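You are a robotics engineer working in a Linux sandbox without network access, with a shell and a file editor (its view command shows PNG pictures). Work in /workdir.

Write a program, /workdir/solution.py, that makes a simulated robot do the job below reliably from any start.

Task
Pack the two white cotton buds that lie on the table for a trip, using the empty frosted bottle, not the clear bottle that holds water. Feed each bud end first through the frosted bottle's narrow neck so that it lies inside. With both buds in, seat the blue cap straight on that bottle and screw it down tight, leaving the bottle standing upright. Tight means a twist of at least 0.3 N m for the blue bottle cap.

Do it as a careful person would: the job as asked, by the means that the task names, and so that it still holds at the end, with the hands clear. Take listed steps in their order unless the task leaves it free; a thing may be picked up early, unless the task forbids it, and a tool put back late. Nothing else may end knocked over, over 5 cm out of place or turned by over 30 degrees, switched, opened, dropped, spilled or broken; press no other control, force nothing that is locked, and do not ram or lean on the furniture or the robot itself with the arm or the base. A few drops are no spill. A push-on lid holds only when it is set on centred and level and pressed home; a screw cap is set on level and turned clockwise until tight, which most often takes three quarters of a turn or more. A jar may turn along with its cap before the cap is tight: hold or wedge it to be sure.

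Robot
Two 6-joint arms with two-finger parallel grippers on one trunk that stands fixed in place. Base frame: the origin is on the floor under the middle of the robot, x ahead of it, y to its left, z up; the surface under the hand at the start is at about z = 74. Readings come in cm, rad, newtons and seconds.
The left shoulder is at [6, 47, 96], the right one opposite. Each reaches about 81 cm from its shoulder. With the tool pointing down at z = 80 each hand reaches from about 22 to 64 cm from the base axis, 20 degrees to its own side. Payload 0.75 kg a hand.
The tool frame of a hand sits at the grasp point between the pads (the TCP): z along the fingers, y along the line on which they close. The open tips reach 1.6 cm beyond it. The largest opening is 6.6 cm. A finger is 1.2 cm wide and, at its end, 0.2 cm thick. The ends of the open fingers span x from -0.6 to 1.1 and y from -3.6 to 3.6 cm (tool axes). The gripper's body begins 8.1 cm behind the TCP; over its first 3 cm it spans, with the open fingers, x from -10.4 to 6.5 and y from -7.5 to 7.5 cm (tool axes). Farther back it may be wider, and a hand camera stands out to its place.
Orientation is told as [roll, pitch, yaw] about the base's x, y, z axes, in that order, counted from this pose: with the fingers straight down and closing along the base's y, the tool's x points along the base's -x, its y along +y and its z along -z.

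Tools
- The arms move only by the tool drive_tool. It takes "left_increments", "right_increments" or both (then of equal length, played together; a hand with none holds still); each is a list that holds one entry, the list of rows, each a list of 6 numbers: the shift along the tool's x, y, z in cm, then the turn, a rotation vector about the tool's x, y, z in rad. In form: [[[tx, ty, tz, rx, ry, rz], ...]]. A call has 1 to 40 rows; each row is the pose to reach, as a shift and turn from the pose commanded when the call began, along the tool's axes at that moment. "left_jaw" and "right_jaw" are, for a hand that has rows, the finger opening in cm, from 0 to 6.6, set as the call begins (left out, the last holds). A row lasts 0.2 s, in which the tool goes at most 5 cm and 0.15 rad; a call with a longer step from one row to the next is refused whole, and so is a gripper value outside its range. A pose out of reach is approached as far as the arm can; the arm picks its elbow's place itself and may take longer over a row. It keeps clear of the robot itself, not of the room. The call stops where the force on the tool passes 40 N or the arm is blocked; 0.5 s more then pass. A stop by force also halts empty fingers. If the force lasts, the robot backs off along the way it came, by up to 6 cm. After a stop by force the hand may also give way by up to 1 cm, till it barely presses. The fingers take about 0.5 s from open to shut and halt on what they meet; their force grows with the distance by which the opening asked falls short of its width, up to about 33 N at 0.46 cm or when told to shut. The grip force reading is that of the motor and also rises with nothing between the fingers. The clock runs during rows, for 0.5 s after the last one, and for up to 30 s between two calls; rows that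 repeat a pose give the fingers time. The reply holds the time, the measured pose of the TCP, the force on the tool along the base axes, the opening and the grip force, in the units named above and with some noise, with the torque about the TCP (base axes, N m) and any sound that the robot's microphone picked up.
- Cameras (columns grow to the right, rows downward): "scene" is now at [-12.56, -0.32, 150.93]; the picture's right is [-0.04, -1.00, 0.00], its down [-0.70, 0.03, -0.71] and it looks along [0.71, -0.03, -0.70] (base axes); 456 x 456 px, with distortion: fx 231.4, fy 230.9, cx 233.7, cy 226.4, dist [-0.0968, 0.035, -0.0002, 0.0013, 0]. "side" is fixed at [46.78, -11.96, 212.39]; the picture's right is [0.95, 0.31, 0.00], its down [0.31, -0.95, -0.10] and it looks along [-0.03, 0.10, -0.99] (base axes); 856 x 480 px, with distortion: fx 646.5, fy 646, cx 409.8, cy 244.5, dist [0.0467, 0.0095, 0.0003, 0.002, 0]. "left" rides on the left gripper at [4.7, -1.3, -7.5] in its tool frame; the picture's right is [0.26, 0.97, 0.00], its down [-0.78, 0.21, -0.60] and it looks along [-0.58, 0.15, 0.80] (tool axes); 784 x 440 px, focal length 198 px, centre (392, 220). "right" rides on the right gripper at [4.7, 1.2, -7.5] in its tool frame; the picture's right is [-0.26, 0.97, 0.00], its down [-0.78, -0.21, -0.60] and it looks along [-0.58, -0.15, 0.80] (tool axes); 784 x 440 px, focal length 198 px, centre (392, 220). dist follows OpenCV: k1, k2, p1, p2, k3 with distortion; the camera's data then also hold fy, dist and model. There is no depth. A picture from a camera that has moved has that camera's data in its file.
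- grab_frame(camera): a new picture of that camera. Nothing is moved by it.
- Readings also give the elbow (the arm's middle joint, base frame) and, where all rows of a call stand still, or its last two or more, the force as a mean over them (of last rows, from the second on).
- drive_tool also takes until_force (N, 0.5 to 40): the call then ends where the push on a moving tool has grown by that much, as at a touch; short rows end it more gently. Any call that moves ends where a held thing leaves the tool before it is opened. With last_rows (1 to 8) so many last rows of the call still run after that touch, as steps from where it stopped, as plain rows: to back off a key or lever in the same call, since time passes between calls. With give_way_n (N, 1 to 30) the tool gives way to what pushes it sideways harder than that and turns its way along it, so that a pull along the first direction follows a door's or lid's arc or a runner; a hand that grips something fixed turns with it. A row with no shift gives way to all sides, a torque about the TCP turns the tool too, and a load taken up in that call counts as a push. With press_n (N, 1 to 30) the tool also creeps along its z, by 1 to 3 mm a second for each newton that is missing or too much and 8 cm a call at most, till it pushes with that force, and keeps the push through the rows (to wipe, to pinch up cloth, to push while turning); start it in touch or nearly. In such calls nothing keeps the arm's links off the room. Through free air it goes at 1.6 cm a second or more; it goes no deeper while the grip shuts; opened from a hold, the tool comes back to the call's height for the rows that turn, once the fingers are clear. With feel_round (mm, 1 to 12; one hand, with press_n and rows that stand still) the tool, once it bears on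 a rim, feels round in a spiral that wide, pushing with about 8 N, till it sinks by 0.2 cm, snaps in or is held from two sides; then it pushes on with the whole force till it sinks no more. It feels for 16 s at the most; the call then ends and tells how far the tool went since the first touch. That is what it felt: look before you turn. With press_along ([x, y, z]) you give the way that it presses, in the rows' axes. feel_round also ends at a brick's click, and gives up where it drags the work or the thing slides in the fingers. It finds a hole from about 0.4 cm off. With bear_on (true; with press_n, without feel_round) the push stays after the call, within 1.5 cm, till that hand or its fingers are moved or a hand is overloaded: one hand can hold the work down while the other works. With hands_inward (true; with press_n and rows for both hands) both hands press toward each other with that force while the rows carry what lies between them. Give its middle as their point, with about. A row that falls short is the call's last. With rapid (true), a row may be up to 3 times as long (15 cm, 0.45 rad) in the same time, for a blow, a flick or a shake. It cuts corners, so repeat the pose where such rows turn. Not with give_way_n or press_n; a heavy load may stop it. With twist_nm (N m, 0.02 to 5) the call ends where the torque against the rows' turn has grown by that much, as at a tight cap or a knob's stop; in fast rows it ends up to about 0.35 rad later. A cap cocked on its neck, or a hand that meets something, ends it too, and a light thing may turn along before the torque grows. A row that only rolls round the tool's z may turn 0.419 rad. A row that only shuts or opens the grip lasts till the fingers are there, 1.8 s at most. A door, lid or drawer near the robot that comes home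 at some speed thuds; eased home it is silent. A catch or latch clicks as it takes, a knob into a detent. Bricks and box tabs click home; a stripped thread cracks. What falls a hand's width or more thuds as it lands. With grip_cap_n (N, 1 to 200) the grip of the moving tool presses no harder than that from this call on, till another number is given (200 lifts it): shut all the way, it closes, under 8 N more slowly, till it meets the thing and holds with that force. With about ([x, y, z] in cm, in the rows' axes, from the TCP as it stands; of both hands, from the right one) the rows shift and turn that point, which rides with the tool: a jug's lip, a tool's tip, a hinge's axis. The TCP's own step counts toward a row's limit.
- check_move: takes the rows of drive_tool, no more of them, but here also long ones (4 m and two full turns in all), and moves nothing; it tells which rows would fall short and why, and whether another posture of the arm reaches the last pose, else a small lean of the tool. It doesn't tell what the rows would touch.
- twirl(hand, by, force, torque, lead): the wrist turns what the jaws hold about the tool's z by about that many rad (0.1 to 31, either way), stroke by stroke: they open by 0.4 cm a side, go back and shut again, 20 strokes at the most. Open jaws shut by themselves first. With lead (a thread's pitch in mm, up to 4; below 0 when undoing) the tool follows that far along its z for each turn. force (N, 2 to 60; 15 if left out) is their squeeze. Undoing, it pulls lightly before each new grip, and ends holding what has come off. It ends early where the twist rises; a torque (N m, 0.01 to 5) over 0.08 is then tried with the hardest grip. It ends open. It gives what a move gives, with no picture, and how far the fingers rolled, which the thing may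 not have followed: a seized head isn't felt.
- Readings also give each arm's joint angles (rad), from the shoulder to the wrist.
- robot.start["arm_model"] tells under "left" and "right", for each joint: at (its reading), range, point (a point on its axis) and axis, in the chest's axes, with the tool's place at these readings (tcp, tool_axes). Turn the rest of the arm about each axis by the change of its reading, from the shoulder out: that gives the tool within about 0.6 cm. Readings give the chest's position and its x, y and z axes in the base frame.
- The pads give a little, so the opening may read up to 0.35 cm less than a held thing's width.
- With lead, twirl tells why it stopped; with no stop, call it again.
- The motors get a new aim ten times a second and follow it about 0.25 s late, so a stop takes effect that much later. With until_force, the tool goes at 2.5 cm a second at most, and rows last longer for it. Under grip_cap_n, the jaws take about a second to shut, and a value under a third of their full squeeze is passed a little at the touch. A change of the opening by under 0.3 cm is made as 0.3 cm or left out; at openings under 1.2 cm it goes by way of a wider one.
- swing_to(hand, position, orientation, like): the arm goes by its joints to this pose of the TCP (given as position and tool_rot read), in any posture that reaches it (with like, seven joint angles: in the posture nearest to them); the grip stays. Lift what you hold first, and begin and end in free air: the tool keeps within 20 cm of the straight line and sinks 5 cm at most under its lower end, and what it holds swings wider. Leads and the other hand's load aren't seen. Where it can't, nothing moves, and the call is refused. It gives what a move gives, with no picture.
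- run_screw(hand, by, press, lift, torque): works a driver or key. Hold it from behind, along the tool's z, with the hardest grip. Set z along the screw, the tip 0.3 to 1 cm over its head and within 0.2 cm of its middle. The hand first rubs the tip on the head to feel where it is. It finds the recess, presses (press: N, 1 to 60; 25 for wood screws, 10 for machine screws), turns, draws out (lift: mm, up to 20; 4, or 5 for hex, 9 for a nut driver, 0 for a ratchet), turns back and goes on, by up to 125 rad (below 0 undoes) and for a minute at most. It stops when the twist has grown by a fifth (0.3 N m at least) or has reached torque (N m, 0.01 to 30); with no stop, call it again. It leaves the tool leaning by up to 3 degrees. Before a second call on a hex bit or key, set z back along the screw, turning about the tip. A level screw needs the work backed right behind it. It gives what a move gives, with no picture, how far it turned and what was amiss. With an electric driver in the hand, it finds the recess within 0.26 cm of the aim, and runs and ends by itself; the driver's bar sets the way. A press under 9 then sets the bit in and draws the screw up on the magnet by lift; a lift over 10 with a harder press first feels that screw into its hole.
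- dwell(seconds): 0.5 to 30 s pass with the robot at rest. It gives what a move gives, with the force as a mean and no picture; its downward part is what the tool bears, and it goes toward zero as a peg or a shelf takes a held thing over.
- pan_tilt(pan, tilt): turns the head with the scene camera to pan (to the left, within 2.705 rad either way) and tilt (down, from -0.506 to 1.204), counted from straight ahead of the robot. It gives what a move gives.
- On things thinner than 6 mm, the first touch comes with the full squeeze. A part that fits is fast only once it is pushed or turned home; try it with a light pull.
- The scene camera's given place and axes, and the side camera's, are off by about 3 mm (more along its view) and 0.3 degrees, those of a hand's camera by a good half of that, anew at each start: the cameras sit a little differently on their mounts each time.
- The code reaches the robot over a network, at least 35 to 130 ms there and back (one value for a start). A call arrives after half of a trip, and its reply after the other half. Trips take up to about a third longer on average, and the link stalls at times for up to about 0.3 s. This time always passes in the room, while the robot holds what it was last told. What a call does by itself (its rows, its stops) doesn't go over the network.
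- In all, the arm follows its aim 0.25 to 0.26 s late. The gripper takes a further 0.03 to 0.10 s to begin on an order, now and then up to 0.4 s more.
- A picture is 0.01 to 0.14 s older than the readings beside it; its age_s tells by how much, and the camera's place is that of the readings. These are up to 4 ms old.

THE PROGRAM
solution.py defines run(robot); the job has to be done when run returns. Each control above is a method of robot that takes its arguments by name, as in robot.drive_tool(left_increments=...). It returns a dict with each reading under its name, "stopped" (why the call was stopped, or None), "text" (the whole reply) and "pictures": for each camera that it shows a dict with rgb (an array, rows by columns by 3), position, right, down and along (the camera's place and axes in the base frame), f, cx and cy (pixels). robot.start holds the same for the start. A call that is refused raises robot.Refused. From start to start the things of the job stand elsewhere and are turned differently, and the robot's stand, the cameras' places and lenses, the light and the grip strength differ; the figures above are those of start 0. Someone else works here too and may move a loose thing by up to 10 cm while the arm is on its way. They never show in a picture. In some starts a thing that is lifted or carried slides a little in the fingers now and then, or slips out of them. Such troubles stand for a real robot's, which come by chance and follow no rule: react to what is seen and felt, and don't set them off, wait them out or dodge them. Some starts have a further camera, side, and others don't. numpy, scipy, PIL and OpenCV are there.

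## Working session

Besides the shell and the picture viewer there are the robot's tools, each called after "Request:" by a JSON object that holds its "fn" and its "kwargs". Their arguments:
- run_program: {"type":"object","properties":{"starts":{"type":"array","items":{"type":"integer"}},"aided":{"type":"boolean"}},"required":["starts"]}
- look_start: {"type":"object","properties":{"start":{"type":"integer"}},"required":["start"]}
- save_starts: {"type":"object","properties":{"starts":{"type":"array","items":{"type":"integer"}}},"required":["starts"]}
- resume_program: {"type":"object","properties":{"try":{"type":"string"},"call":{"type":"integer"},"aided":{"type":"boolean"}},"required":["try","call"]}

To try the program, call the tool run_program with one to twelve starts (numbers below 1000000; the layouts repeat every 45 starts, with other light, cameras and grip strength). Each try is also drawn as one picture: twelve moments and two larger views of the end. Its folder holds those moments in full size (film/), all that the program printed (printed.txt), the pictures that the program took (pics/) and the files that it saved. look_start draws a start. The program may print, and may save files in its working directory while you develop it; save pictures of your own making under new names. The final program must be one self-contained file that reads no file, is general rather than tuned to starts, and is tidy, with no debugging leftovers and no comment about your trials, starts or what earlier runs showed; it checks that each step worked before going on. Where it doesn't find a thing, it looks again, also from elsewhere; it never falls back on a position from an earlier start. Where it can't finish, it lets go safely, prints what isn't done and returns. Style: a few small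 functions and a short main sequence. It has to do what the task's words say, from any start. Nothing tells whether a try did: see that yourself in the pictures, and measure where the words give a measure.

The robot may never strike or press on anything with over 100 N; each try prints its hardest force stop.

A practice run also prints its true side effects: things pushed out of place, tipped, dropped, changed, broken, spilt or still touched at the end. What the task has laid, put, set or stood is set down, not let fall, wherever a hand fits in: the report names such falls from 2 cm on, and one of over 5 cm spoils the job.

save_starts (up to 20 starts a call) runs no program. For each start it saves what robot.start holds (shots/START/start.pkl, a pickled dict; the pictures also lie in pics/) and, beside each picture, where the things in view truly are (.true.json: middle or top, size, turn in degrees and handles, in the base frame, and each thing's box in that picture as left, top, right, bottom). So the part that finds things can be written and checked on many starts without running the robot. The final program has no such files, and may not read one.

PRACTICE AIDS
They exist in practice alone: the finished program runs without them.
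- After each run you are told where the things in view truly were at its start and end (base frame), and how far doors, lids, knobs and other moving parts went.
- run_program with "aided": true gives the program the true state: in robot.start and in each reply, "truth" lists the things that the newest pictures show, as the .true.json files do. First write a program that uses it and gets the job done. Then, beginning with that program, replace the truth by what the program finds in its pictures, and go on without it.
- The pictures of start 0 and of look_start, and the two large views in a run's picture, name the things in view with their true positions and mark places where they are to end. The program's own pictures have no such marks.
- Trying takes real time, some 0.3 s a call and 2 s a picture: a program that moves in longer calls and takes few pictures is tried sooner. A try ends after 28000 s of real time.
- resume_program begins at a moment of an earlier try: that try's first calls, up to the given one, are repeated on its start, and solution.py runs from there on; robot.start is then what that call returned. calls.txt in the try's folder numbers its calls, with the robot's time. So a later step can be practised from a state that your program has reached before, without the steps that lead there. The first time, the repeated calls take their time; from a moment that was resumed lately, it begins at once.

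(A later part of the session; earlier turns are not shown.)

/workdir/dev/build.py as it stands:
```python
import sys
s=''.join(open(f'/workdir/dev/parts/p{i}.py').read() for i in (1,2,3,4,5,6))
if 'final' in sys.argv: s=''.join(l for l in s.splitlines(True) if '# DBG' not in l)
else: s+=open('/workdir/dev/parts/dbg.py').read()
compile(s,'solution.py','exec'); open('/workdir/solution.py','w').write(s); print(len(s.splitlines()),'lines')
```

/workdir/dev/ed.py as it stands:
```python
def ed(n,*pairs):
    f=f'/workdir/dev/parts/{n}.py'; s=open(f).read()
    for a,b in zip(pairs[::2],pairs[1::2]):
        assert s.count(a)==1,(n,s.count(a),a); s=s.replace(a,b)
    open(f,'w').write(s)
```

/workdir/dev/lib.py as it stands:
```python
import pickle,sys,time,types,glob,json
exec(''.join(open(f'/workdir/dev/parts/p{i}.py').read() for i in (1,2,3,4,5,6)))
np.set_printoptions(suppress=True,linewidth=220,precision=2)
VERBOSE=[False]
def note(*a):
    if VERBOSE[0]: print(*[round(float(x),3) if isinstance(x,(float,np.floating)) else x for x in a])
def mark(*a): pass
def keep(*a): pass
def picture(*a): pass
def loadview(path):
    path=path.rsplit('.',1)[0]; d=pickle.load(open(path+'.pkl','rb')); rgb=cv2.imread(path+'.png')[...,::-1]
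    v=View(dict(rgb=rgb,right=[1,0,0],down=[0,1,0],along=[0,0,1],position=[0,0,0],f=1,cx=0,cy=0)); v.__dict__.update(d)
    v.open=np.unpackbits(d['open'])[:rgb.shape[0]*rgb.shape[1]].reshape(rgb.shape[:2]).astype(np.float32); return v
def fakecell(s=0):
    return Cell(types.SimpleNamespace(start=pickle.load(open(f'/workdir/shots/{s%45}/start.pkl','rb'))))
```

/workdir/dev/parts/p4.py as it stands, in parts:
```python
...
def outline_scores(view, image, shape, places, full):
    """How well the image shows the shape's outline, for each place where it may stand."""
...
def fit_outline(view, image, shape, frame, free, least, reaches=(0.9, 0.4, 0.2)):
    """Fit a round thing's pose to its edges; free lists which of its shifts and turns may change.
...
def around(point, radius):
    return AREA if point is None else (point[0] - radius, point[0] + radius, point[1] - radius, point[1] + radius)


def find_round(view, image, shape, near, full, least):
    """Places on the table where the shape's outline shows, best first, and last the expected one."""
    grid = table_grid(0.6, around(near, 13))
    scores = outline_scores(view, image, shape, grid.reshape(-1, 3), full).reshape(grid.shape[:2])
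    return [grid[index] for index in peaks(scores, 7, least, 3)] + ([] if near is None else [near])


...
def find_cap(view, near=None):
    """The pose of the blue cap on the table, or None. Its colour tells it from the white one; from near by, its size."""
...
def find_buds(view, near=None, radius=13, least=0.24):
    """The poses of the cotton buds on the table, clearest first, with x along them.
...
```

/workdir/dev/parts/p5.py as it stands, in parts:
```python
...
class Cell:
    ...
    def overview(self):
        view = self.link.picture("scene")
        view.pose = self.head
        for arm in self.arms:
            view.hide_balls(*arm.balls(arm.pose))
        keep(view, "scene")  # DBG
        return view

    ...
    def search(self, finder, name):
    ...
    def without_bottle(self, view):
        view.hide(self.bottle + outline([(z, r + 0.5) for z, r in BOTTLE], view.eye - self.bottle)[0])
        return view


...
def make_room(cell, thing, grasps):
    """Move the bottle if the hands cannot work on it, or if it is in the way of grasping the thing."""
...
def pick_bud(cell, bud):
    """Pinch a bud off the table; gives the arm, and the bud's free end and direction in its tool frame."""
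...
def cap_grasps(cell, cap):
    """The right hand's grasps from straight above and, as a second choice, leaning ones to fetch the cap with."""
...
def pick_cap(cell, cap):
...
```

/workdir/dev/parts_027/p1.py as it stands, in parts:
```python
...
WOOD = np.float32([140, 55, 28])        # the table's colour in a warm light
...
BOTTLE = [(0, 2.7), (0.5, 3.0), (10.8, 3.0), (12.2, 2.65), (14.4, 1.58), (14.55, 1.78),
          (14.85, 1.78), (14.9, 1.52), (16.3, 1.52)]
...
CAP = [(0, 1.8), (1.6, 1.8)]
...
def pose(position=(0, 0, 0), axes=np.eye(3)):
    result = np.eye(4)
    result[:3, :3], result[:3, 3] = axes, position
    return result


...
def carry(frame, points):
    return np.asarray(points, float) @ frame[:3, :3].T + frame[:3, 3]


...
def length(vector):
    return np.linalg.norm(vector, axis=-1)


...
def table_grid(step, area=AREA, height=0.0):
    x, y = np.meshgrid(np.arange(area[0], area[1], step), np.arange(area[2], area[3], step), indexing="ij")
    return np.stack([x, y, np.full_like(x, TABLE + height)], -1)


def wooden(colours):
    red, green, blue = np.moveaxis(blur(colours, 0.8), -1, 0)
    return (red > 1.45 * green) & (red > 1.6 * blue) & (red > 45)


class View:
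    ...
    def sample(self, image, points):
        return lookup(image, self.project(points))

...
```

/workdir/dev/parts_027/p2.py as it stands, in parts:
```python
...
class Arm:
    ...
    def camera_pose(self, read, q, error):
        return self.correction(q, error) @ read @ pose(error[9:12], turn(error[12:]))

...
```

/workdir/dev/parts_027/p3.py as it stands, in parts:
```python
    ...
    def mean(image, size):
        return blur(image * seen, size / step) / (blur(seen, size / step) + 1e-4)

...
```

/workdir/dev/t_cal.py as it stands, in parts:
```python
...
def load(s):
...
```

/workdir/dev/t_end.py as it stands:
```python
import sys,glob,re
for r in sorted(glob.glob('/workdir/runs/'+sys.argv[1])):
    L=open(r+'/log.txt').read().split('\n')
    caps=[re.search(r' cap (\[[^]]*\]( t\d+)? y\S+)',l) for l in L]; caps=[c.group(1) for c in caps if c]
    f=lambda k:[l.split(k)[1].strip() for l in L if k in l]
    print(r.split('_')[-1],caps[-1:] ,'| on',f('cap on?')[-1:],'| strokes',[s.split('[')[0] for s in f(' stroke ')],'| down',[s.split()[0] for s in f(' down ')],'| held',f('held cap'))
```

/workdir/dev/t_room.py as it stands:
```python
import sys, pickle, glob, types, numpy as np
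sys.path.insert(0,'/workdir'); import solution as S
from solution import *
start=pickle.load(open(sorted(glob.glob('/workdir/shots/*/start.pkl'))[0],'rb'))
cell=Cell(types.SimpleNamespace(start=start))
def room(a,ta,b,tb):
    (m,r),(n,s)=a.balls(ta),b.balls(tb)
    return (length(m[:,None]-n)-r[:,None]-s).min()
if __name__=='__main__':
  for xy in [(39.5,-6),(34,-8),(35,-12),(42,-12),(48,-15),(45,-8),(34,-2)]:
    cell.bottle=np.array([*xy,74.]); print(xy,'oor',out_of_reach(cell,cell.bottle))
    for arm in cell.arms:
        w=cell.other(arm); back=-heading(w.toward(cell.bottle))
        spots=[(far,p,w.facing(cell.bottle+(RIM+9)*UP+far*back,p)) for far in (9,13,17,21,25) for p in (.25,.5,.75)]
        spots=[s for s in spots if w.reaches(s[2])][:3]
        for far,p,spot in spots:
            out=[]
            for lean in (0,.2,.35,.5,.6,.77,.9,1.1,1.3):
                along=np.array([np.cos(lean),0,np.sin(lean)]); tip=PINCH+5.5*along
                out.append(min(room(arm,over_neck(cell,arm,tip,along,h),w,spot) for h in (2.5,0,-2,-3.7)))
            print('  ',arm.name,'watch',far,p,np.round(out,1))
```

```bash
cd /workdir/dev && cat > t_capfp.py <<'E'
"""find_cap without a hint on hand pictures: hits and false hits."""
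from lib import *
import re, lib
cell=fakecell(); out=[]
runs=sorted(sum((glob.glob('/workdir/runs/'+g) for g in sys.argv[2:]),[]))
for run in runs:
    txt=open(run+'/log.txt').read()
    for arm in cell.arms:
        m=re.search(r'error %s \[(.*?)\] \[(.*?)\]'%arm.name,txt)
        arm.error=np.r_[np.radians(np.array(m[1].split(),float)),np.array(m[2].split(),float)]
    cap=np.array(re.search(r'cap \[(.*?)\]',txt)[1].split(','),float)
    files=[f for f in sorted(glob.glob(run+'/v/0*.png')) if 'scene' not in f]
    files=[files[i] for i in (0,1,2,3,4,6,7,8,9,10)]+([f for f in files if 47<=int(f.split('/')[-1][:3])<=55] if run.endswith('028_start93') else [])
    for f in files:
        v=loadview(f); arm=cell.left if 'left' in f else cell.right
        v.pose=arm.camera_pose(v.read,v.joints,arm.error)
        c=v.rgb.astype(np.float32); w=wooden(c); typ=np.median(c[w],0)+1
        gain=np.maximum(1,WOOD/WOOD[0]*typ[0]/typ); r,g,b=np.moveaxis(np.minimum(c*gain,255),-1,0)
        clipped=(0.5*(g+b)-r)/(0.5*(g+b)+30)
        for place in find_round(v,v.blue,CAP,None,0.7,0.4):
            frame,share=fit_outline(v,v.blue,CAP,pose(place),[0,1],0.2)
            body=carry(frame,list(itertools.product((-0.8,0,0.8),(-0.8,0,0.8),(0.3,0.8,1.3))))
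            if share>0.35: out.append((f[14:],length((frame[:3,3]-cap)[:2])<2.5,share,np.percentile(v.sample(v.blue,body),75),np.percentile(v.sample(clipped,body),75),length(place-v.eye),gain[1],frame[:2,3]))
pickle.dump(out,open(sys.argv[1],'wb'))
E
(timeout 560 python t_capfp.py /tmp/c1.pkl '028_*' '024_*' &  timeout 560 python t_capfp.py /tmp/c2.pkl '025_*' '023_*'; wait); python - <<'E'
import pickle,numpy as np
o=pickle.load(open('/tmp/c1.pkl','rb'))+pickle.load(open('/tmp/c2.pkl','rb'))
T=[x for x in o if x[1]]; F=[x for x in o if not x[1]]
for k,n in ((3,'plain'),(4,'clipped')):
    acc=lambda x:(x[k]>0.05 and x[2]>0.4) or (x[5]<21 and x[2]>.55)
    print(n,'true',sum(map(acc,T)),'of',len(T),'false',sum(map(acc,F)),'of',len(F))
    for x in F:
        if acc(x): print('   ',x[0],np.round(x[2:7],2),np.round(x[7]))
print('true share',np.percentile([x[2] for x in T],[2,10,25,50]),'blue',np.percentile([x[4] for x in T],[2,10,25,50]))
E
```

```text
plain true 460 of 479 false 4 of 400
    028_start93/v/002_left.png [ 1.    0.24  0.   53.63  1.39] [65.  1.]
    028_start93/v/005_left.png [ 0.92  0.17  0.   41.24  1.3 ] [65.  1.]
    028_start93/v/049_left.png [ 4.800e-01  8.000e-02 -3.000e-02  5.809e+01  1.460e+00] [71. 38.]
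    028_start93/v/055_left.png [ 0.93  0.09  0.   56.85  1.26] [65.  1.]
clipped true 458 of 479 false 0 of 400
true share [0.42987047 0.67003367 1.         1.        ] blue [0.00198794 0.14142232 0.17282549 0.19274315]
```

```bash
cd /workdir/dev && cat > /tmp/e.py <<'E'
from ed import ed
ed('p1',
'''        self.blue = (0.5 * (green + blue) - red) / (0.5 * (green + blue) + 30)
''',
'''        cool = np.minimum(colours[..., 1:], 255).mean(-1)      # overexposed white must not turn blue
        self.blue = (cool - red) / (cool + 30)
''')
ed('p5',
'''        self.tried = []         # the places at which a bud has been reached for
''',
'''        self.tried = []         # the places at which a thing has been reached for in vain
''',
'''    def search(self, finder, name):
''',
'''    def untried(self, things):
        """The first of these poses that has not been reached for twice in vain, or None."""
        found = (thing for thing in things if thing is not None)
        return next((thing for thing in found if sum(length(thing[:3, 3] - p) < 2 for p in self.tried) < 2), None)

    def search(self, finder, name):
''',
'''    """The clearest bud in the picture that has not been reached for twice in vain, or None."""
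    buds = find_buds(cell.without_bottle(view), near, radius)
    return next((bud for bud in buds if sum(length(bud[:3, 3] - place) < 2 for place in cell.tried) < 2), None)
''',
'''    return cell.untried(find_buds(cell.without_bottle(view), near, radius))
''',
'''    arm, tip, along = pick_bud(cell, bud)
''',
'''    arm, tip, along = pick_bud(cell, bud)
    cell.tried.pop()
''',
'''        cap = cell.search(find_cap, "the blue cap")
        make_room(cell, cap, cap_grasps(cell, cap))
        view = cell.overview()
        arm = pick_cap(cell, cap)
''',
'''        cap = cell.search(lambda view: cell.untried([find_cap(view)]), "the blue cap")
        make_room(cell, cap, cap_grasps(cell, cap))
        cell.tried.append(cap[:3, 3])
        view = cell.overview()
        arm = pick_cap(cell, cap)
        cell.tried.pop()
''')
E
PYTHONPATH=.:$PYTHONPATH python /tmp/e.py && ./lg 028_start205 | awk '$1>414 && $1<446' | grep -E 'view|bud\?|line|TROUBLE' | cut -c1-130; echo; ./lg 028_start118 | grep -B8 -A3 TROUBLE | cut -c1-190
```

```text
 414.9 #238 view 052_scene bud [61.5, 9.8] t60 bud [37.0, -6.1, 78.0] t82 bottle [37.5, -4.7, 82.1] y159.0
 414.9 #239 view 053_scene bud [61.5, 9.8] t60 bud [37.0, -6.1, 78.0] t82 bottle [37.5, -4.7, 82.1] y159.0
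 414.9 #239 bud? [61.57 10.46 74.23] [-0.42 0.91 0. ] 0.171 7.65
 418.2 #242 view 054_left bud [61.5, 9.8] t60 bud [37.0, -6.1, 78.0] t82 bottle [37.5, -4.7, 82.1] y159.0
 421.4 #245 view 055_left bud [61.5, 9.8] t60 bud [37.0, -6.1, 78.0] t82 bottle [37.5, -4.7, 82.1] y159.0
 424.8 #248 view 056_left cap [53.5, -13.0, 74.8] y180.0 bud [61.5, 9.8] t60 bud [37.0, -6.1, 78.0] t82 bottle [37.5, -4.7, 82.1] 
 424.8 #248 bud? [60.9 11.68 74.23] [-0.38 0.93 0. ] 0.228 4.75
 429.3 #251 view 057_left cap [53.5, -13.0, 74.8] y180.0 bud [61.5, 9.8] t60 bud [37.0, -6.1, 78.0] t82 bottle [37.5, -4.7, 82.1] 
 429.3 #251 bud? [61.59 10.39 74.23] [-0.39 0.92 0. ] 0.834 7.55
 435.0 #255 view 058_right cap [53.5, -13.0, 74.8] y180.0 bud [61.5, 9.8] t60 bud [37.0, -6.1, 78.0] t82 bottle [37.5, -4.7, 82.1]
 435.0 #255 bud? [33.19 7.1 74.23] [0.6 0.8 0. ] 0.372 3.0
 441.0 #257 line left [ 34.72 7.61 103. ] err [-0.02 -0.15 -0.08] 0.005 q [0.88 0.47 1.02 0.15 1.64 1.78]
 444.4 #258 line left [34.72 7.61 81.9 ] err [ 0.22 -0.09 -0.01] 0.007 q [0.87 0.65 1.44 0.19 1.06 1.65]
 445.5 #260 view 059_left cap [53.5, -13.0, 74.8] y180.0 bud [61.5, 9.8] t60 bud [37.0, -6.1, 78.0] t82 bottle [37.5, -4.7, 82.1] 
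 445.5 #260 TROUBLE the thing to pick is not where it was seen 

 274.9 #167 settle [-0.03 0.01 -0.19] 0.005 need [-1.61 -0.86 -2.61 -4.44 -1.14 1.81] pull [-2.14 -0. 7.79 -1.17 -0. -0. ] fr 21.864
 274.9 #168 view 044_scene cap [27.5, -22.4, 102.1] y-41.0 bud [36.9, -10.6, 77.2] t57 bud [37.2, -12.0, 77.8] t101 bottle [37.2, -10.9, 82.1] y-138.0
 274.9 #168 check 0.98 0.98
 277.8 #169 bottle grip 5.58 15.5
 279.6 #170 line left [ 36.97 -10.8 83.1 ] err [ 0.1 -0.11 0.41] 0.01 q [ 1.09 0.93 1.53 -0.07 -0.73 -0.03]
 282.3 #171 line right [32.5 -8.86 96.25] err [-0.05 -0.05 -0.03] 0.003 q [ 0.98 0.37 1.4 0. 1.31 -2.09]
 283.4 #173 view 045_right cap [32.5, -8.8, 95.3] y-40.0 bud [37.1, -11.1, 77.2] t59 bud [37.1, -12.2, 77.8] t103 bottle [37.1, -11.2, 82.2] t1 y-139.0
 283.4 #173 ring [ 36.45 -11.27 74. ] 0 [ 36.32 -11.11 74. ] 0.165
 283.4 #173 TROUBLE the bottle is not seen under the hand 
 283.4 #173 STEP let_go
 285.4 #174 line right [ 32.45 -8.89 103. ] err [-0.07 -0.06 -0. ] 0.006 q [ 0.98 0.35 1.2 0. 1.53 -2.09]
 289.6 #176 line left [34.09 -5.35 83.84] err [-0.07 -0.06 -0.35] 0.009 q [ 1.09 0.81 1.83 -0.07 -0.9 -0.04]
```

```bash
cd /workdir/dev && cat > t_below.py <<'E'
from lib import *
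import re
R={}
for run in sorted(glob.glob('/workdir/runs/02[3458]_*')):
    L=open(run+'/log.txt').read().split('\n')
    for i,l in enumerate(L):
        w=l.split()
        if len(w)>3 and w[2]=='bottle?' and float(l.split(']')[2].split()[0])>.3: near=np.array(re.findall(r'\[(.*?)\]',l)[1].split(),float)
        if len(w)>3 and w[2]=='ring' and w[3]!='under':
            tag=L[i-1].split()[3]; v=loadview(f'{run}/v/{tag}.png')
            true=np.array(re.search(r'bottle \[(.*?)\]',L[i-1])[1].split(','),float)
            places=table_grid(0.3,around(near,2.0)).reshape(-1,3); s=outline_scores(v,v.white,BOTTLE,places,0.25)
            starts={'argmax':places[s.argmax()],'mid.95':places[s>.95*s.max()].mean(0),'mid.9':places[s>.9*s.max()].mean(0),'mid.8':places[s>.8*s.max()].mean(0)}
            fits={k:fit_outline(v,v.white,BOTTLE,pose(p),[0,1],0.1,(0.5,0.3,0.2)) for k,p in starts.items()}
            best=max(fits.values(),key=lambda f:f[1])[0][:3,3]
            for k,(f,sh) in fits.items(): R.setdefault(k,[]).append((sh,length(starts[k]-best),length(f[:3,3]-best),length((f[:3,3]-true)[:2])))
for k,r in R.items():
    r=np.array(r); print(k,len(r),'share',np.sort(r[:,0])[:5],'start off',np.sort(r[:,1])[[len(r)//2,-3,-1]],'end off',np.sort(r[:,2])[-3:],'truth',np.sort(r[:,3])[-3:])
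E
timeout 500 python t_below.py; grep -n -A4 '^def find_bottle_below' parts/p4.py
```

```text
argmax 57 share [0.18 0.98 0.98 0.99 0.99] start off [0.45 0.54 0.55] end off [0.   0.   0.72] truth [0.61 0.73 0.78]
mid.95 57 share [0.98 0.98 0.99 0.99 0.99] start off [0.05 0.13 0.14] end off [0. 0. 0.] truth [0.59 0.61 0.73]
mid.9 57 share [0.98 0.98 0.99 0.99 0.99] start off [0.07 0.16 0.17] end off [0. 0. 0.] truth [0.59 0.61 0.73]
mid.8 57 share [0.98 0.98 0.99 0.99 0.99] start off [0.1  0.17 0.19] end off [0. 0. 0.] truth [0.59 0.61 0.73]
245:def find_bottle_below(view, near):
246-    """Where the bottle stands, from its bright outline as seen from straight above."""
247-    places = table_grid(0.3, around(near, 2.0)).reshape(-1, 3)
248-    start = places[outline_scores(view, view.white, BOTTLE, places, 0.25).argmax()]
249-    frame, share = fit_outline(view, view.white, BOTTLE, pose(start), [0, 1], 0.1, (0.5, 0.3, 0.2))
```

```bash
cd /workdir/dev && cat > /tmp/e.py <<'E'
from ed import ed
ed('p4',
'''    start = places[outline_scores(view, view.white, BOTTLE, places, 0.25).argmax()]
''',
'''    scores = outline_scores(view, view.white, BOTTLE, places, 0.25)
    start = places[scores > scores.max() - 0.05].mean(0)
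''')
E
PYTHONPATH=.:$PYTHONPATH python /tmp/e.py && python build.py && cp -r parts parts_029 && cd /workdir && python -c "import solution; print('ok')"
```

```text
1476 lines
ok
```

Request:
{"fn": "run_program", "kwargs": {"starts": [315,181,205,118,93,385,406,430,433,450,451,475], "aided": true}}

```text
start 315: the program ran to its end; ended at 529 s after 305 calls; force stops 0; side effects: none; picture: runs/029_start315/film.png
truly, at the start (base frame, cm): cotton bud middle [48.7, -3.8, 74.2], turned 92.0 degrees; frosted bottle middle [62.5, -16.5, 82.1], turned -78.0 degrees; cotton bud middle [53.5, 16.1, 74.2], turned 40.0 degrees; blue bottle cap middle [50.8, -18.0, 74.8], turned -180.0 degrees
truly, at the end (base frame, cm): cotton bud middle [62.8, -16.7, 77.3], turned 116.0 degrees; frosted bottle middle [62.2, -17.0, 82.1], turned -102.0 degrees; cotton bud middle [62.2, -16.6, 77.2], turned 176.0 degrees; battery middle [50.5, -56.0, 74.5], turned 90.0 degrees; battery middle [53.0, -56.0, 74.5], turned -100.0 degrees; used battery box middle [48.0, -65.5, 76.2], turned -180.0 degrees
truly, parts that move: wipe pack lid turns from 0 (shut) to 150 (open) degrees: -0 at the start, -0 to -0 on the way, -0 at the end
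the left arm fell short: stopped in row 8 (left hand): the held thing left the tool
Both buds are in the bottle and the cap is tight.

start 181: the program ran to its end; ended at 469 s after 270 calls; force stops 0; side effects: none; picture: runs/029_start181/film.png
truly, at the start (base frame, cm): cotton bud middle [54.5, -0.5, 74.2], turned 122.0 degrees; frosted bottle middle [49.0, -9.7, 82.1], turned -31.0 degrees; cotton bud middle [58.2, 8.7, 74.2], turned -145.0 degrees; blue bottle cap middle [53.4, -18.0, 74.8], turned -180.0 degrees
truly, at the end (base frame, cm): cotton bud middle [48.2, -10.7, 77.9], turned 175.0 degrees; frosted bottle middle [49.4, -11.3, 82.1], turned -18.0 degrees; cotton bud middle [48.1, -11.4, 77.9], turned 164.0 degrees; battery middle [50.5, -56.0, 74.5], turned 90.0 degrees; battery middle [53.0, -56.0, 74.5], turned -100.0 degrees; used battery box middle [48.0, -65.5, 76.2], turned -180.0 degrees; blue bottle cap middle [49.4, -11.3, 89.9], turned 64.0 degrees
truly, parts that move: wipe pack lid turns from 0 (shut) to 150 (open) degrees: -0 at the start, -0 to -0 on the way, -0 at the end
Both buds are in the bottle and the cap is tight.

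start 205: the program ran to its end; ended at 539 s after 303 calls; force stops 0; side effects: none; picture: runs/029_start205/film.png
truly, at the start (base frame, cm): cotton bud middle [61.1, 10.1, 74.2], turned 114.0 degrees; frosted bottle middle [61.0, -10.7, 82.1], turned 139.0 degrees; cotton bud middle [51.6, 21.8, 74.2], turned -72.0 degrees; blue bottle cap middle [53.5, -13.0, 74.8], turned 180.0 degrees
truly, at the end (base frame, cm): cotton bud middle [60.3, -10.9, 77.1], turned -123.0 degrees; frosted bottle middle [60.3, -11.0, 82.1], turned 147.0 degrees; cotton bud middle [60.7, -11.2, 77.2], turned 58.0 degrees; used battery box middle [48.0, -60.5, 76.2], turned 180.0 degrees; battery middle [50.5, -51.0, 74.5], turned 90.0 degrees; battery middle [53.0, -51.0, 74.5], turned -100.0 degrees
truly, parts that move: wipe pack lid turns from 0 (shut) to 150 (open) degrees: -0 at the start, -0 to -0 on the way, -0 at the end
Both buds are in the bottle and the cap is tight.

start 118: the program ran to its end; ended at 388 s after 226 calls; force stops 0; side effects: none; picture: runs/029_start118/film.png
truly, at the start (base frame, cm): cotton bud middle [44.3, -6.0, 74.2], turned 89.0 degrees; frosted bottle middle [37.2, -10.9, 82.1], turned -138.0 degrees; cotton bud middle [27.0, 1.2, 74.2], turned -170.0 degrees; blue bottle cap middle [35.0, -30.4, 74.8], turned 180.0 degrees; battery middle [50.5, -51.0, 74.5], turned 90.0 degrees; battery middle [53.0, -51.0, 74.5], turned -100.0 degrees
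truly, at the end (base frame, cm): cotton bud middle [37.0, -10.0, 77.1], turned 90.0 degrees; frosted bottle middle [37.0, -10.0, 82.1], turned -120.0 degrees; cotton bud middle [36.7, -11.4, 78.0], turned 108.0 degrees; battery middle [50.5, -51.0, 74.5], turned 90.0 degrees; used battery box middle [48.0, -60.5, 76.2], turned 180.0 degrees; battery middle [53.0, -51.0, 74.5], turned -100.0 degrees; blue bottle cap middle [37.0, -10.0, 89.9], turned 85.0 degrees
truly, parts that move: wipe pack lid turns from 0 (shut) to 150 (open) degrees: -0 at the start, -0 to -0 on the way, -0 at the end
Both buds are in the bottle and the cap is tight.

start 93: the program ran to its end; ended at 523 s after 302 calls; force stops 0; side effects: none; picture: runs/029_start93/film.png
truly, at the start (base frame, cm): cotton bud middle [45.0, -4.3, 74.2], turned 40.0 degrees; frosted bottle middle [55.9, -2.8, 82.1], turned 80.0 degrees; cotton bud middle [31.8, 18.3, 74.2], turned 93.0 degrees; blue bottle cap middle [40.0, -14.3, 74.8], turned -180.0 degrees
truly, at the end (base frame, cm): cotton bud middle [55.9, -2.6, 77.2], turned 156.0 degrees; frosted bottle middle [55.8, -2.9, 82.1], turned 96.0 degrees; cotton bud middle [55.7, -3.1, 77.2], turned 156.0 degrees; used battery box middle [53.0, -55.5, 76.2], turned -180.0 degrees; battery middle [55.5, -46.0, 74.5], turned 90.0 degrees; battery middle [58.0, -46.0, 74.5], turned -100.0 degrees
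truly, parts that move: wipe pack lid turns from 0 (shut) to 150 (open) degrees: -0 at the start, -0 to -0 on the way, -0 at the end
Both buds are in the bottle and the cap is tight.

start 385: the program ran to its end; ended at 545 s after 309 calls; force stops 0; side effects: none; picture: runs/029_start385/film.png
truly, at the start (base frame, cm): cotton bud middle [61.1, 10.1, 74.2], turned 114.0 degrees; frosted bottle middle [61.0, -10.7, 82.1], turned 139.0 degrees; cotton bud middle [51.6, 21.8, 74.2], turned -72.0 degrees; blue bottle cap middle [53.5, -13.0, 74.8], turned -180.0 degrees
truly, at the end (base frame, cm): cotton bud middle [59.3, -10.9, 77.9], turned 161.0 degrees; frosted bottle middle [60.7, -10.8, 82.1], turned 142.0 degrees; cotton bud middle [60.7, -11.1, 77.2], turned -165.0 degrees; used battery box middle [48.0, -60.5, 76.2], turned -180.0 degrees; battery middle [50.5, -51.0, 74.5], turned 90.0 degrees; battery middle [53.0, -51.0, 74.5], turned -100.0 degrees
truly, parts that move: wipe pack lid turns from 0 (shut) to 150 (open) degrees: -0 at the start, -0 to -0 on the way, -0 at the end
the fingers did not shut on the bud
Both buds are in the bottle and the cap is tight.

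start 406: the program ran to its end; ended at 529 s after 303 calls; force stops 0; side effects: none; picture: runs/029_start406/film.png
truly, at the start (base frame, cm): cotton bud middle [54.5, -0.5, 74.2], turned 122.0 degrees; frosted bottle middle [49.0, -9.7, 82.1], turned -31.0 degrees; cotton bud middle [58.2, 8.7, 74.2], turned -145.0 degrees; blue bottle cap middle [53.4, -18.0, 74.8], turned -180.0 degrees
truly, at the end (base frame, cm): cotton bud middle [50.7, -11.2, 77.2], turned 84.0 degrees; frosted bottle middle [50.2, -11.2, 82.1], turned -18.0 degrees; cotton bud middle [50.1, -11.2, 77.2], turned 81.0 degrees; battery middle [50.5, -56.0, 74.5], turned 90.0 degrees; battery middle [53.0, -56.0, 74.5], turned -100.0 degrees; used battery box middle [48.0, -65.5, 76.2], turned -180.0 degrees; blue bottle cap middle [50.2, -11.2, 89.9], turned 65.0 degrees
truly, parts that move: wipe pack lid turns from 0 (shut) to 150 (open) degrees: -0 at the start, -0 to -0 on the way, -0 at the end
the fingers did not shut on the bud
Both buds are in the bottle and the cap is tight.

start 430: the program ran to its end; ended at 545 s after 313 calls; force stops 0; side effects: none; picture: runs/029_start430/film.png
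truly, at the start (base frame, cm): cotton bud middle [61.1, 10.1, 74.2], turned 114.0 degrees; frosted bottle middle [61.0, -10.7, 82.1], turned 139.0 degrees; cotton bud middle [51.6, 21.8, 74.2], turned -72.0 degrees
truly, at the end (base frame, cm): cotton bud middle [61.3, -11.1, 77.2], turned 83.0 degrees; frosted bottle middle [60.9, -11.0, 82.1], turned 152.0 degrees; cotton bud middle [60.7, -11.0, 77.2], turned 86.0 degrees; used battery box middle [48.0, -60.5, 76.2], turned -180.0 degrees; battery middle [50.5, -51.0, 74.5], turned 90.0 degrees; battery middle [53.0, -51.0, 74.5], turned -100.0 degrees
truly, parts that move: wipe pack lid turns from 0 (shut) to 150 (open) degrees: -0 at the start, -0 to -0 on the way, -0 at the end
Both buds are in the bottle and the cap is tight.

start 433: the program ran to its end; ended at 375 s after 231 calls; force stops 0; side effects: none; picture: runs/029_start433/film.png
truly, at the start (base frame, cm): cotton bud middle [44.3, -6.0, 74.2], turned 89.0 degrees; frosted bottle middle [37.2, -10.9, 82.1], turned -138.0 degrees; cotton bud middle [27.0, 1.2, 74.2], turned -170.0 degrees; blue bottle cap middle [35.0, -30.4, 74.8], turned 180.0 degrees
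truly, at the end (base frame, cm): cotton bud middle [36.6, -11.9, 78.0], turned -118.0 degrees; frosted bottle middle [37.0, -10.4, 82.1], turned -112.0 degrees; cotton bud middle [35.5, -10.6, 78.0], turned 13.0 degrees; used battery box middle [48.0, -60.5, 76.2], turned 180.0 degrees; battery middle [50.5, -51.0, 74.5], turned 90.0 degrees; battery middle [53.0, -51.0, 74.5], turned -100.0 degrees; blue bottle cap middle [37.0, -10.4, 89.9], turned 85.0 degrees
truly, parts that move: wipe pack lid turns from 0 (shut) to 150 (open) degrees: -0 at the start, -0 to -0 on the way, -0 at the end
Both buds are in the bottle and the cap is tight.

start 450: the program ran to its end; ended at 521 s after 294 calls; force stops 0; side effects: none; picture: runs/029_start450/film.png
truly, at the start (base frame, cm): cotton bud middle [48.7, -3.8, 74.2], turned 92.0 degrees; frosted bottle middle [62.5, -16.5, 82.1], turned -78.0 degrees; cotton bud middle [53.5, 16.1, 74.2], turned 40.0 degrees; blue bottle cap middle [50.8, -18.0, 74.8], turned -180.0 degrees
truly, at the end (base frame, cm): cotton bud middle [62.8, -17.4, 77.9], turned 78.0 degrees; frosted bottle middle [63.0, -16.5, 82.1], turned -58.0 degrees; cotton bud middle [62.5, -17.9, 78.0], turned 57.0 degrees; battery middle [50.5, -56.0, 74.5], turned 90.0 degrees; battery middle [53.0, -56.0, 74.5], turned -100.0 degrees; used battery box middle [48.0, -65.5, 76.2], turned -180.0 degrees
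truly, parts that move: wipe pack lid turns from 0 (shut) to 150 (open) degrees: -0 at the start, -0 to -0 on the way, -0 at the end
the fingers did not shut on the bud
Both buds are in the bottle and the cap is tight.

start 451: the program ran to its end; ended at 483 s after 277 calls; force stops 1, the hardest at 40 N; side effects: none; picture: runs/029_start451/film.png
truly, at the start (base frame, cm): cotton bud middle [54.5, -0.5, 74.2], turned 122.0 degrees; frosted bottle middle [49.0, -9.7, 82.1], turned -31.0 degrees; cotton bud middle [58.2, 8.7, 74.2], turned -145.0 degrees; blue bottle cap middle [53.4, -18.0, 74.8], turned 180.0 degrees
truly, at the end (base frame, cm): cotton bud middle [49.8, -13.0, 77.2], turned -105.0 degrees; frosted bottle middle [49.5, -12.9, 82.1], turned -18.0 degrees; cotton bud middle [49.2, -14.0, 77.8], turned -114.0 degrees; battery middle [50.5, -56.0, 74.5], turned 90.0 degrees; battery middle [53.0, -56.0, 74.5], turned -100.0 degrees; used battery box middle [48.0, -65.5, 76.2], turned 180.0 degrees; blue bottle cap middle [49.5, -12.9, 89.9], turned 63.0 degrees
truly, parts that move: wipe pack lid turns from 0 (shut) to 150 (open) degrees: -0 at the start, -0 to -0 on the way, -0 at the end
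the left arm fell short: stopped in row 2 (left hand): the force on the tool passed its limit at 40 N (the readings are from after the stop)
Both buds are in the bottle and the cap is tight.

start 475: the program ran to its end; ended at 545 s after 306 calls; force stops 0; side effects: none; picture: runs/029_start475/film.png
truly, at the start (base frame, cm): cotton bud middle [61.1, 10.1, 74.2], turned 114.0 degrees; frosted bottle middle [61.0, -10.7, 82.1], turned 139.0 degrees; cotton bud middle [51.6, 21.8, 74.2], turned -72.0 degrees
truly, at the end (base frame, cm): cotton bud middle [58.4, -9.8, 77.8], turned 73.0 degrees; frosted bottle middle [58.2, -10.7, 82.1], turned 166.0 degrees; cotton bud middle [57.7, -9.4, 77.9], turned 97.0 degrees; battery middle [50.5, -51.0, 74.5], turned 90.0 degrees; used battery box middle [48.0, -60.5, 76.2], turned -180.0 degrees; battery middle [53.0, -51.0, 74.5], turned -100.0 degrees
truly, parts that move: wipe pack lid turns from 0 (shut) to 150 (open) degrees: -0 at the start, -0 to -0 on the way, -0 at the end
Both buds are in the bottle and the cap is tight.
```

```bash
cd /workdir/dev; ./lg 029_start451 . 230 | grep -B14 -A10 TROUBLE; echo; ./lg 029_start315 . 150 | grep -B9 -A6 TROUBLE; python t_audit.py '029_*'; python t_end.py '029_*'
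```

```text
 119.0 #74 bud? [51.57 22.1 74.23] [-0.31 0.95 0. ] 0.181 5.4
 119.0 #74 bud? [51.57 22.05 74.23] [-0.32 0.95 0. ] 0.164 5.2
 119.0 #74 hover left 0.027 0.001 [55.86 7.36 75.25] [ 0.56 0. -0.83] [ 0.78 1.05 1. -0.6 0.78 -1.91]
 121.6 #75 line left [55.86 7.36 76.75] err [-0.12 0.18 -0.19] 0.007 q [ 0.78 1.02 1.01 -0.59 0.8 -1.92]
 123.0 #76 settle [ 0.12 -0.07 0.04] 0.002 need [ 0.89 2.27 -10.17 1.2 2.93 -8.21] pull [-1.56 23.71 15.6 0. 7.28 11.47] fr 21.173
 124.3 #77 settle [-0.19 0.07 -0.32] 0.015 need [ 0.17 -4.62 10.3 -1.01 -4.4 4.11] pull [ 0. -19.09 -6.73 -0. -1.22 -0. ] fr 21.228
 125.7 #78 settle [-0.17 0.1 -0.15] 0.008 need [ 0.27 0.32 -9.66 -4.52 6.63 12.46] pull [ 0. -0. 5.55 0.11 5.39 1.32] fr 21.163
 127.0 #79 settle [0.03 0.07 0.01] 0.005 need [-0.48 1.48 -6.18 -2.94 -1.72 4.95] pull [ -0. -16.71 10.19 4.52 -0. 6.26] fr 21.163
 128.1 #81 view 023_left cap [53.4, -18.0, 74.8] y180.0 bud [54.5, -0.5] bud [58.2, 8.7] bottle [40.6, -9.4, 82.1] y-25.0
 130.3 #82 line left [55.86 7.36 75.5 ] err [-0.12 -0.08 -0.02] 0.007 q [ 0.78 1.05 1. -0.59 0.79 -1.92]
 130.3 #82 on table [-0.12 -0.08 0.23] [-15.9, 14.2, 6.5]
 131.9 #83 line left [55.86 7.36 75.13] err [-0.03 -0.17 0.35] 0.005 q [ 0.78 1.05 0.99 -0.59 0.78 -1.92]
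 131.9 #83 on table [-0.03 -0.17 0.24] [-18.2, 16.7, 10.4]
 135.9 #85 >> drive_tool stopped in row 2 (left hand): the force on the tool passed its limit at 40 N (the readings are from after the stop)
 135.9 #85 TROUBLE the left arm fell short: stopped in row 2 (left hand): the force on the tool passed its limit at 40 N (the readings are from after the stop) 
 135.9 #85 STEP let_go
 137.5 #86 >> drive_tool None ['stops so far: 1, the hardest at 40 N']
 139.4 #87 >> drive_tool None ['stops so far: 1, the hardest at 40 N']
 143.0 #88 >> drive_tool None ['stops so far: 1, the hardest at 40 N']
 143.0 #88 line left [ 53.65 8.93 103. ] err [-0.09 -0.01 -0.29] 0.009 q [ 0.79 0.65 0.82 -0.4 1.29 -2.25]
 145.4 #89 >> swing_to None ['stops so far: 1, the hardest at 40 N']
 145.4 #89 STEP pack_bud
 145.4 #90 view 024_scene bud [54.5, -0.5] bud [58.5, 8.1] bottle [40.6, -9.4, 82.1] y-25.0
 145.4 #90 bottle? [40.4 -9.8 74. ] [40.41 -9.53 74. ] 1.0 0.73
 145.4 #91 view 025_scene bud [54.5, -0.5] bud [58.5, 8.1] bottle [40.6, -9.4, 82.1] y-25.0

 130.0 #78 on table [ 0.04 -0.07 0.02] [-19.8, 13.4, 6.7]
 135.3 #81 line left [51.83 15.03 75.3 ] err [ 0.11 -0.11 0.31] 0.007 q [ 0.6 0.97 1.03 0.04 1.1 -1.77]
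 135.3 #81 on table [ 0.11 -0.11 0.01] [8.2, -5.9, 8.3]
 139.2 #83 pinched [ 0.09 -0.09 0.04] 0.44 6.7
 141.4 #84 line left [51.83 15.03 79. ] err [ 0. -0.01 -0.09] 0.002 q [ 0.6 0.92 1.02 0.04 1.17 -1.77]
 142.5 #86 view 024_left cap [50.8, -18.0, 74.8] y-180.0 bud [48.7, -3.8] bud [53.5, 16.0, 77.0] t20 bottle [39.1, -6.5, 82.2] y-56.0
 142.5 #86 held? 1.108 [-0.04] [-0.01] 4.75 [ 5.49 -0.21 1.37] [ 1. -0.04 -0. ]
 142.5 #86 room 39.869 0.0
 145.4 #87 >> drive_tool stopped in row 8 (left hand): the held thing left the tool
 145.4 #87 TROUBLE the left arm fell short: stopped in row 8 (left hand): the held thing left the tool 
 145.4 #87 STEP let_go
 150.9 #90 line left [ 47.71 17.82 103. ] err [-0.03 -0.07 -0.46] 0.006 q [ 0.6 0.56 0.88 0.04 1.68 -1.76]
 153.0 #91 STEP pack_bud
 153.0 #92 view 025_scene bud [48.7, -3.8] bud [49.6, 15.7] t60 bottle [39.1, -6.5, 82.2] y-56.0
 153.0 #92 bottle? [38.6 -6.2 74. ] [38.87 -6.36 74. ] 1.0 0.771
 153.0 #93 view 026_scene bud [48.7, -3.8] bud [49.6, 15.7] t60 bottle [39.1, -6.5, 82.2] y-56.0
029_start118 pack_ 4.3 #120 b7/7  close 2.1 #198 b7/0
029_start181 pack_ 3.9 #136 b7/7  close 1.7 #217 b7/0
029_start205 pack_ 4.5 #135 b7/7  close 1.8 #248 b7/0
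029_start315 pack_ 4.5 #163 b7/7  close 2.5 #246 b7/0
029_start385 pack_ 4.4 #121 b7/7  close 2.2 #255 b7/0
029_start406 pack_ 3.8 #167 b7/7  close 2.2 #252 b7/0
029_start430 pack_ 4.8 #156 b7/7  close 1.7 #261 b7/0
029_start433 pack_ 4.3 #129 b7/7  close 1.9 #206 b7/0
029_start450 pack_ 6.4 #165 b0/1  close 2.2 #241 b7/0
029_start451 pack_ 4.1 #118 b7/7  close 1.9 #225 b7/0
029_start475 pack_ 5.0 #156 b7/7  close 2.4 #258 b7/0
029_start93 pack_ 4.7 #102 b0/1  close 2.8 #253 b7/0
start118 ['[37.0, -10.0, 89.9] y85.0'] | on ['0.387 14.942 0.914'] | strokes ['True 14.904 1.986 '] | down ['0.15', '0.3', '0.45', '0.6'] | held ['[0.2  0.02 0.  ] 0.56']
start181 ['[49.4, -11.3, 89.9] y64.0'] | on ['0.465 15.039 0.895'] | strokes ['True 14.956 2.157 '] | down ['0.15', '0.3', '0.45'] | held ['[0.07 0.13 0.  ] 0.472']
start205 ['[35.8, -2.5, 89.9] y80.0'] | on ['0.408 15.006 0.932'] | strokes ['True 15.069 2.258 '] | down ['0.15', '0.3', '0.45'] | held ['[-0.15 -0.06  0.  ] 0.584']
start315 ['[38.2, -5.9, 89.9] y59.0'] | on ['0.399 14.996 0.975'] | strokes ['True 15.038 2.513 '] | down ['0.15', '0.3', '0.45'] | held ['[-0.12 -0.08  0.  ] 0.607']
start385 ['[36.3, -3.0, 89.9] y82.0'] | on ['0.531 15.049 0.869'] | strokes ['True 15.043 2.227 '] | down ['0.15', '0.3', '0.45'] | held ['[ 0.44 -0.    0.  ] 0.468']
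start406 ['[50.2, -11.2, 89.9] y65.0'] | on ['0.433 14.994 0.965'] | strokes ['True 15.21 2.161 '] | down ['0.15'] | held ['[-0.04 -0.08 -0.  ] 0.632']
start430 ['[35.7, -2.9, 89.9] y87.0'] | on ['0.421 15.069 0.933'] | strokes ['True 15.289 2.157 '] | down ['0.15'] | held ['[-0.09  0.01  0.  ] 0.604']
start433 ['[37.0, -10.4, 89.9] y85.0'] | on ['0.391 14.888 0.948'] | strokes ['True 14.909 1.984 '] | down ['0.15'] | held ['[-0.1  -0.05 -0.  ] 0.602']
start450 ['[33.6, -4.1, 89.9] y92.0'] | on ['0.407 15.079 0.983'] | strokes ['True 15.241 2.068 '] | down ['0.15'] | held ['[ 0.14 -0.09  0.  ] 0.594']
start451 ['[49.5, -12.9, 89.9] y63.0'] | on ['0.437 15.041 0.921'] | strokes ['True 15.134 2.114 '] | down ['0.15'] | held ['[ 0.01 -0.    0.  ] 0.591']
start475 ['[35.0, -2.7, 89.9] y95.0'] | on ['0.432 15.216 0.886'] | strokes ['True 15.183 2.016 '] | down ['0.15'] | held ['[ 0.12 -0.15 -0.  ] 0.559']
start93 ['[47.7, -11.8, 89.9] y53.0'] | on ['0.461 15.019 0.814'] | strokes ['True 15.067 2.087 '] | down ['0.15', '0.3'] | held ['[-0.11 -0.11  0.  ] 0.575']
```

```bash
cd /workdir/dev && cat > /tmp/f.py <<'E'
import pickle,numpy as np,glob
np.set_printoptions(suppress=True,precision=2,linewidth=200)
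log=pickle.load(open('/workdir/runs/029_start451/log.pkl','rb'))
for i in range(80,88):
    n,k,r=log[i]
    if 'left_position' not in r: continue
    rows=np.array(k.get('left_increments',[[[0]*6]])[0])
    print(i+1,n,len(rows),'last',rows[-1],{a:b for a,b in k.items() if 'incr' not in a},'| pos',r['left_position'],'F',r['left_wrist_force'],'w',r['left_gripper_width'],r['left_finger_force'],'q',np.array(r['left_joint angles'])*1000)
print(log[84][2]['text'][:600])
out=[]
for run in sorted(glob.glob('/workdir/runs/02[34589]_*')):
    log=pickle.load(open(run+'/log.pkl','rb'))
    for i,(n,k,r) in enumerate(log):
        for a in ('left','right'):
            if a+'_increments' in k and a+'_wrist_force' in r:
                out.append((np.linalg.norm(r[a+'_wrist_force']),run[14:],i+1,a,r[a+'_wrist_force'],round(r[a+'_position'][2],1),r[a+'_joint angles'][3],k.get(a+'_jaw'),len(k[a+'_increments'][0])))
for o in sorted(out)[::-1][:22]: print(round(o[0],1),*o[1:])
E
python /tmp/f.py; grep -n -A24 '^def touch_table' parts/p5.py
```

```text
82 drive_tool 8 last [-0.94 -0.02  1.28 -0.   -0.    0.  ] {} | pos [56.23, 8.43, 75.24] F [-15.9, 14.2, 6.5] w 4.5 0.0 q [  778.  1047.     0.  1000.  -590.   785. -1920.]
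83 drive_tool 5 last [-0.15 -0.07  0.33  0.    0.   -0.  ] {} | pos [56.33, 8.34, 75.24] F [-18.2, 16.7, 10.4] w 4.52 0.2 q [  778.  1051.     0.   993.  -592.   784. -1916.]
84 drive_tool 2 last [ 0.86  0.22 -1.07 -0.01  0.01 -0.01] {} | pos [56.42, 8.3, 75.38] F [-13.8, 15.0, 1.7] w 4.5 0.1 q [  778.  1051.     0.   988.  -595.   787. -1916.]
85 drive_tool 8 last [ 0. -0.  0.  0. -0.  0.] {'grip_cap_n': 6, 'left_jaw': 0.6} | pos [56.52, 8.19, 75.54] F [9.7, -12.2, -1.9] w 0.55 0.0 q [  778.  1049.     0.   990.  -597.   778. -1916.]
86 drive_tool 1 last [0 0 0 0 0 0] {'right_jaw': 6.6} | pos [56.5, 8.19, 75.51] F [2.8, -5.5, -0.7] w 0.55 0.1 q [  778.  1049.     0.   990.  -595.   778. -1916.]
87 drive_tool 5 last [ 0.  0.  0. -0.  0.  0.] {'left_jaw': 6.6} | pos [56.51, 8.23, 75.51] F [6.5, -5.3, -0.4] w 6.59 0.0 q [  778.  1049.     0.   990.  -597.   780. -1915.]
88 drive_tool 14 last [ 13.34  -1.05 -25.41  -0.03  -0.     0.01] {} | pos [53.69, 9.74, 102.33] F [-2.9, 2.1, -10.4] w 6.59 0.0 q [  787.   649.     0.   820.  -401.  1288. -2255.]
clock: 135.9
left_position: [56.52, 8.19, 75.54]
left_tool_rot: [0.033, 0.574, -3.047]
left_wrist_force: [9.7, -12.2, -1.9]
left_mean force: [-3.27, 2.86, 1.02]
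left_wrist_torque: [0.43, 0.11, 0.19]
left_gripper_width: 0.55
left_finger_force: 0.0
left_joint angles: [0.778, 1.049, 0.0, 0.99, -0.597, 0.778, -1.916]
left_elbow: [26.61, 26.6, 105.79]
right_position: [34.05, -46.57, 112.08]
right_tool_rot: [0.049, 0.019, -0.005]
right_wrist_force: [-1.3, -0.3, -0.4]
right_mean force: [-0.23, -0.24, -0.1]
right_wrist_torque: [-0.01, -0.02, 0.04]
right_gripper_width: 6.55
right_finger_force: 0.0
righ
35.3 024_start209 158 left [-29.1, 17.1, 10.3] 75.6 0.93 None 5
34.7 025_start214 99 left [-13.7, 5.5, 31.4] 75.6 2.505 None 5
34.4 029_start406 97 left [25.6, -20.6, -10.2] 76.1 0.834 None 4
34.4 025_start214 102 left [-9.9, 4.7, 32.6] 75.6 2.505 None 5
33.2 029_start406 145 left [22.2, -23.3, -8.1] 76.8 0.855 None 4
33.1 029_start450 98 left [27.8, -16.8, -6.2] 77.1 0.819 None 4
33.1 025_start215 185 right [26.3, 19.9, 2.3] 93.1 0.925 None 4
33.0 023_start182 50 right [-20.9, -23.3, -10.4] 103.5 0.895 None 5
33.0 023_start182 175 right [-21.2, -21.9, -12.6] 103.2 0.81 None 16
32.9 029_start118 64 right [-12.2, -27.8, -12.7] 102.9 0.799 None 13
32.9 028_start361 137 left [21.6, -23.5, -7.8] 76.7 0.85 None 4
32.8 023_start182 274 right [-14.3, -26.2, -13.6] 104.3 0.819 None 8
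32.7 028_start361 82 left [26.7, -16.9, 8.5] 103.4 0.864 None 5
32.6 029_start406 108 left [23.7, -20.3, -9.5] 75.0 0.822 None 5
32.6 025_start211 136 right [-13.5, -27.3, -11.5] 102.9 0.805 None 31
32.2 023_start193 100 left [-13.8, 10.8, 27.0] 75.6 2.492 None 5
32.2 023_start182 193 right [-23.0, -19.0, -12.0] 103.3 0.853 None 14
32.1 024_start209 151 left [26.9, -16.1, -6.7] 77.2 0.941 None 4
31.9 025_start218 167 right [15.6, 27.2, -5.9] 78.3 0.913 None 4
31.9 028_start388 45 right [-12.6, -26.6, -12.2] 103.2 0.88 None 15
31.8 024_start210 159 right [-16.9, -24.6, -11.1] 103.0 0.824 None 18
31.8 025_start215 182 right [25.3, 19.1, 2.1] 92.6 0.932 None 5
291:def touch_table(arm, tool):
292-    """Lower the fingertips until the table holds them back, and rest them on it."""
293-    for _ in range(5):
294-        goal = shifted(tool, (min(arm.pose[2, 3] - tool[2, 3], 0.6) - 0.35) * UP)
295-        arm.line(goal, 0.3)
296-        note("on table", arm.pose[:3, 3] - tool[:3, 3], arm.reading("wrist_force"))  # DBG
297-        if arm.pose[2, 3] - goal[2, 3] > 0.18:
298-            break
299-    arm.relax()
300-
301-
302-def pinch(arm, tool, bud, jaws):
303-    """Come down astride the bud and set these openings in turn, with the fingertips on the table."""
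304-    arm.line(shifted(tool, 1.5 * UP), 1.0, 2.2 + 4 * abs(tool[:3, 1] @ bud[:3, 0]))
305-    arm.settle(shifted(tool, 1.5 * UP), 0.12)
306-    arm.look()  # DBG
307-    for jaw in jaws:
308-        touch_table(arm, tool)
309-        arm.grip(jaw, 8, grip_cap_n=PINCH_FORCE)
310-
311-
312-def pick_bud(cell, bud):
313-    """Pinch a bud off the table; gives the arm, and the bud's free end and direction in its tool frame."""
314-    def nearest(view, near):
315-        buds = find_buds(cell.without_bottle(view), near, least=0.15)
```

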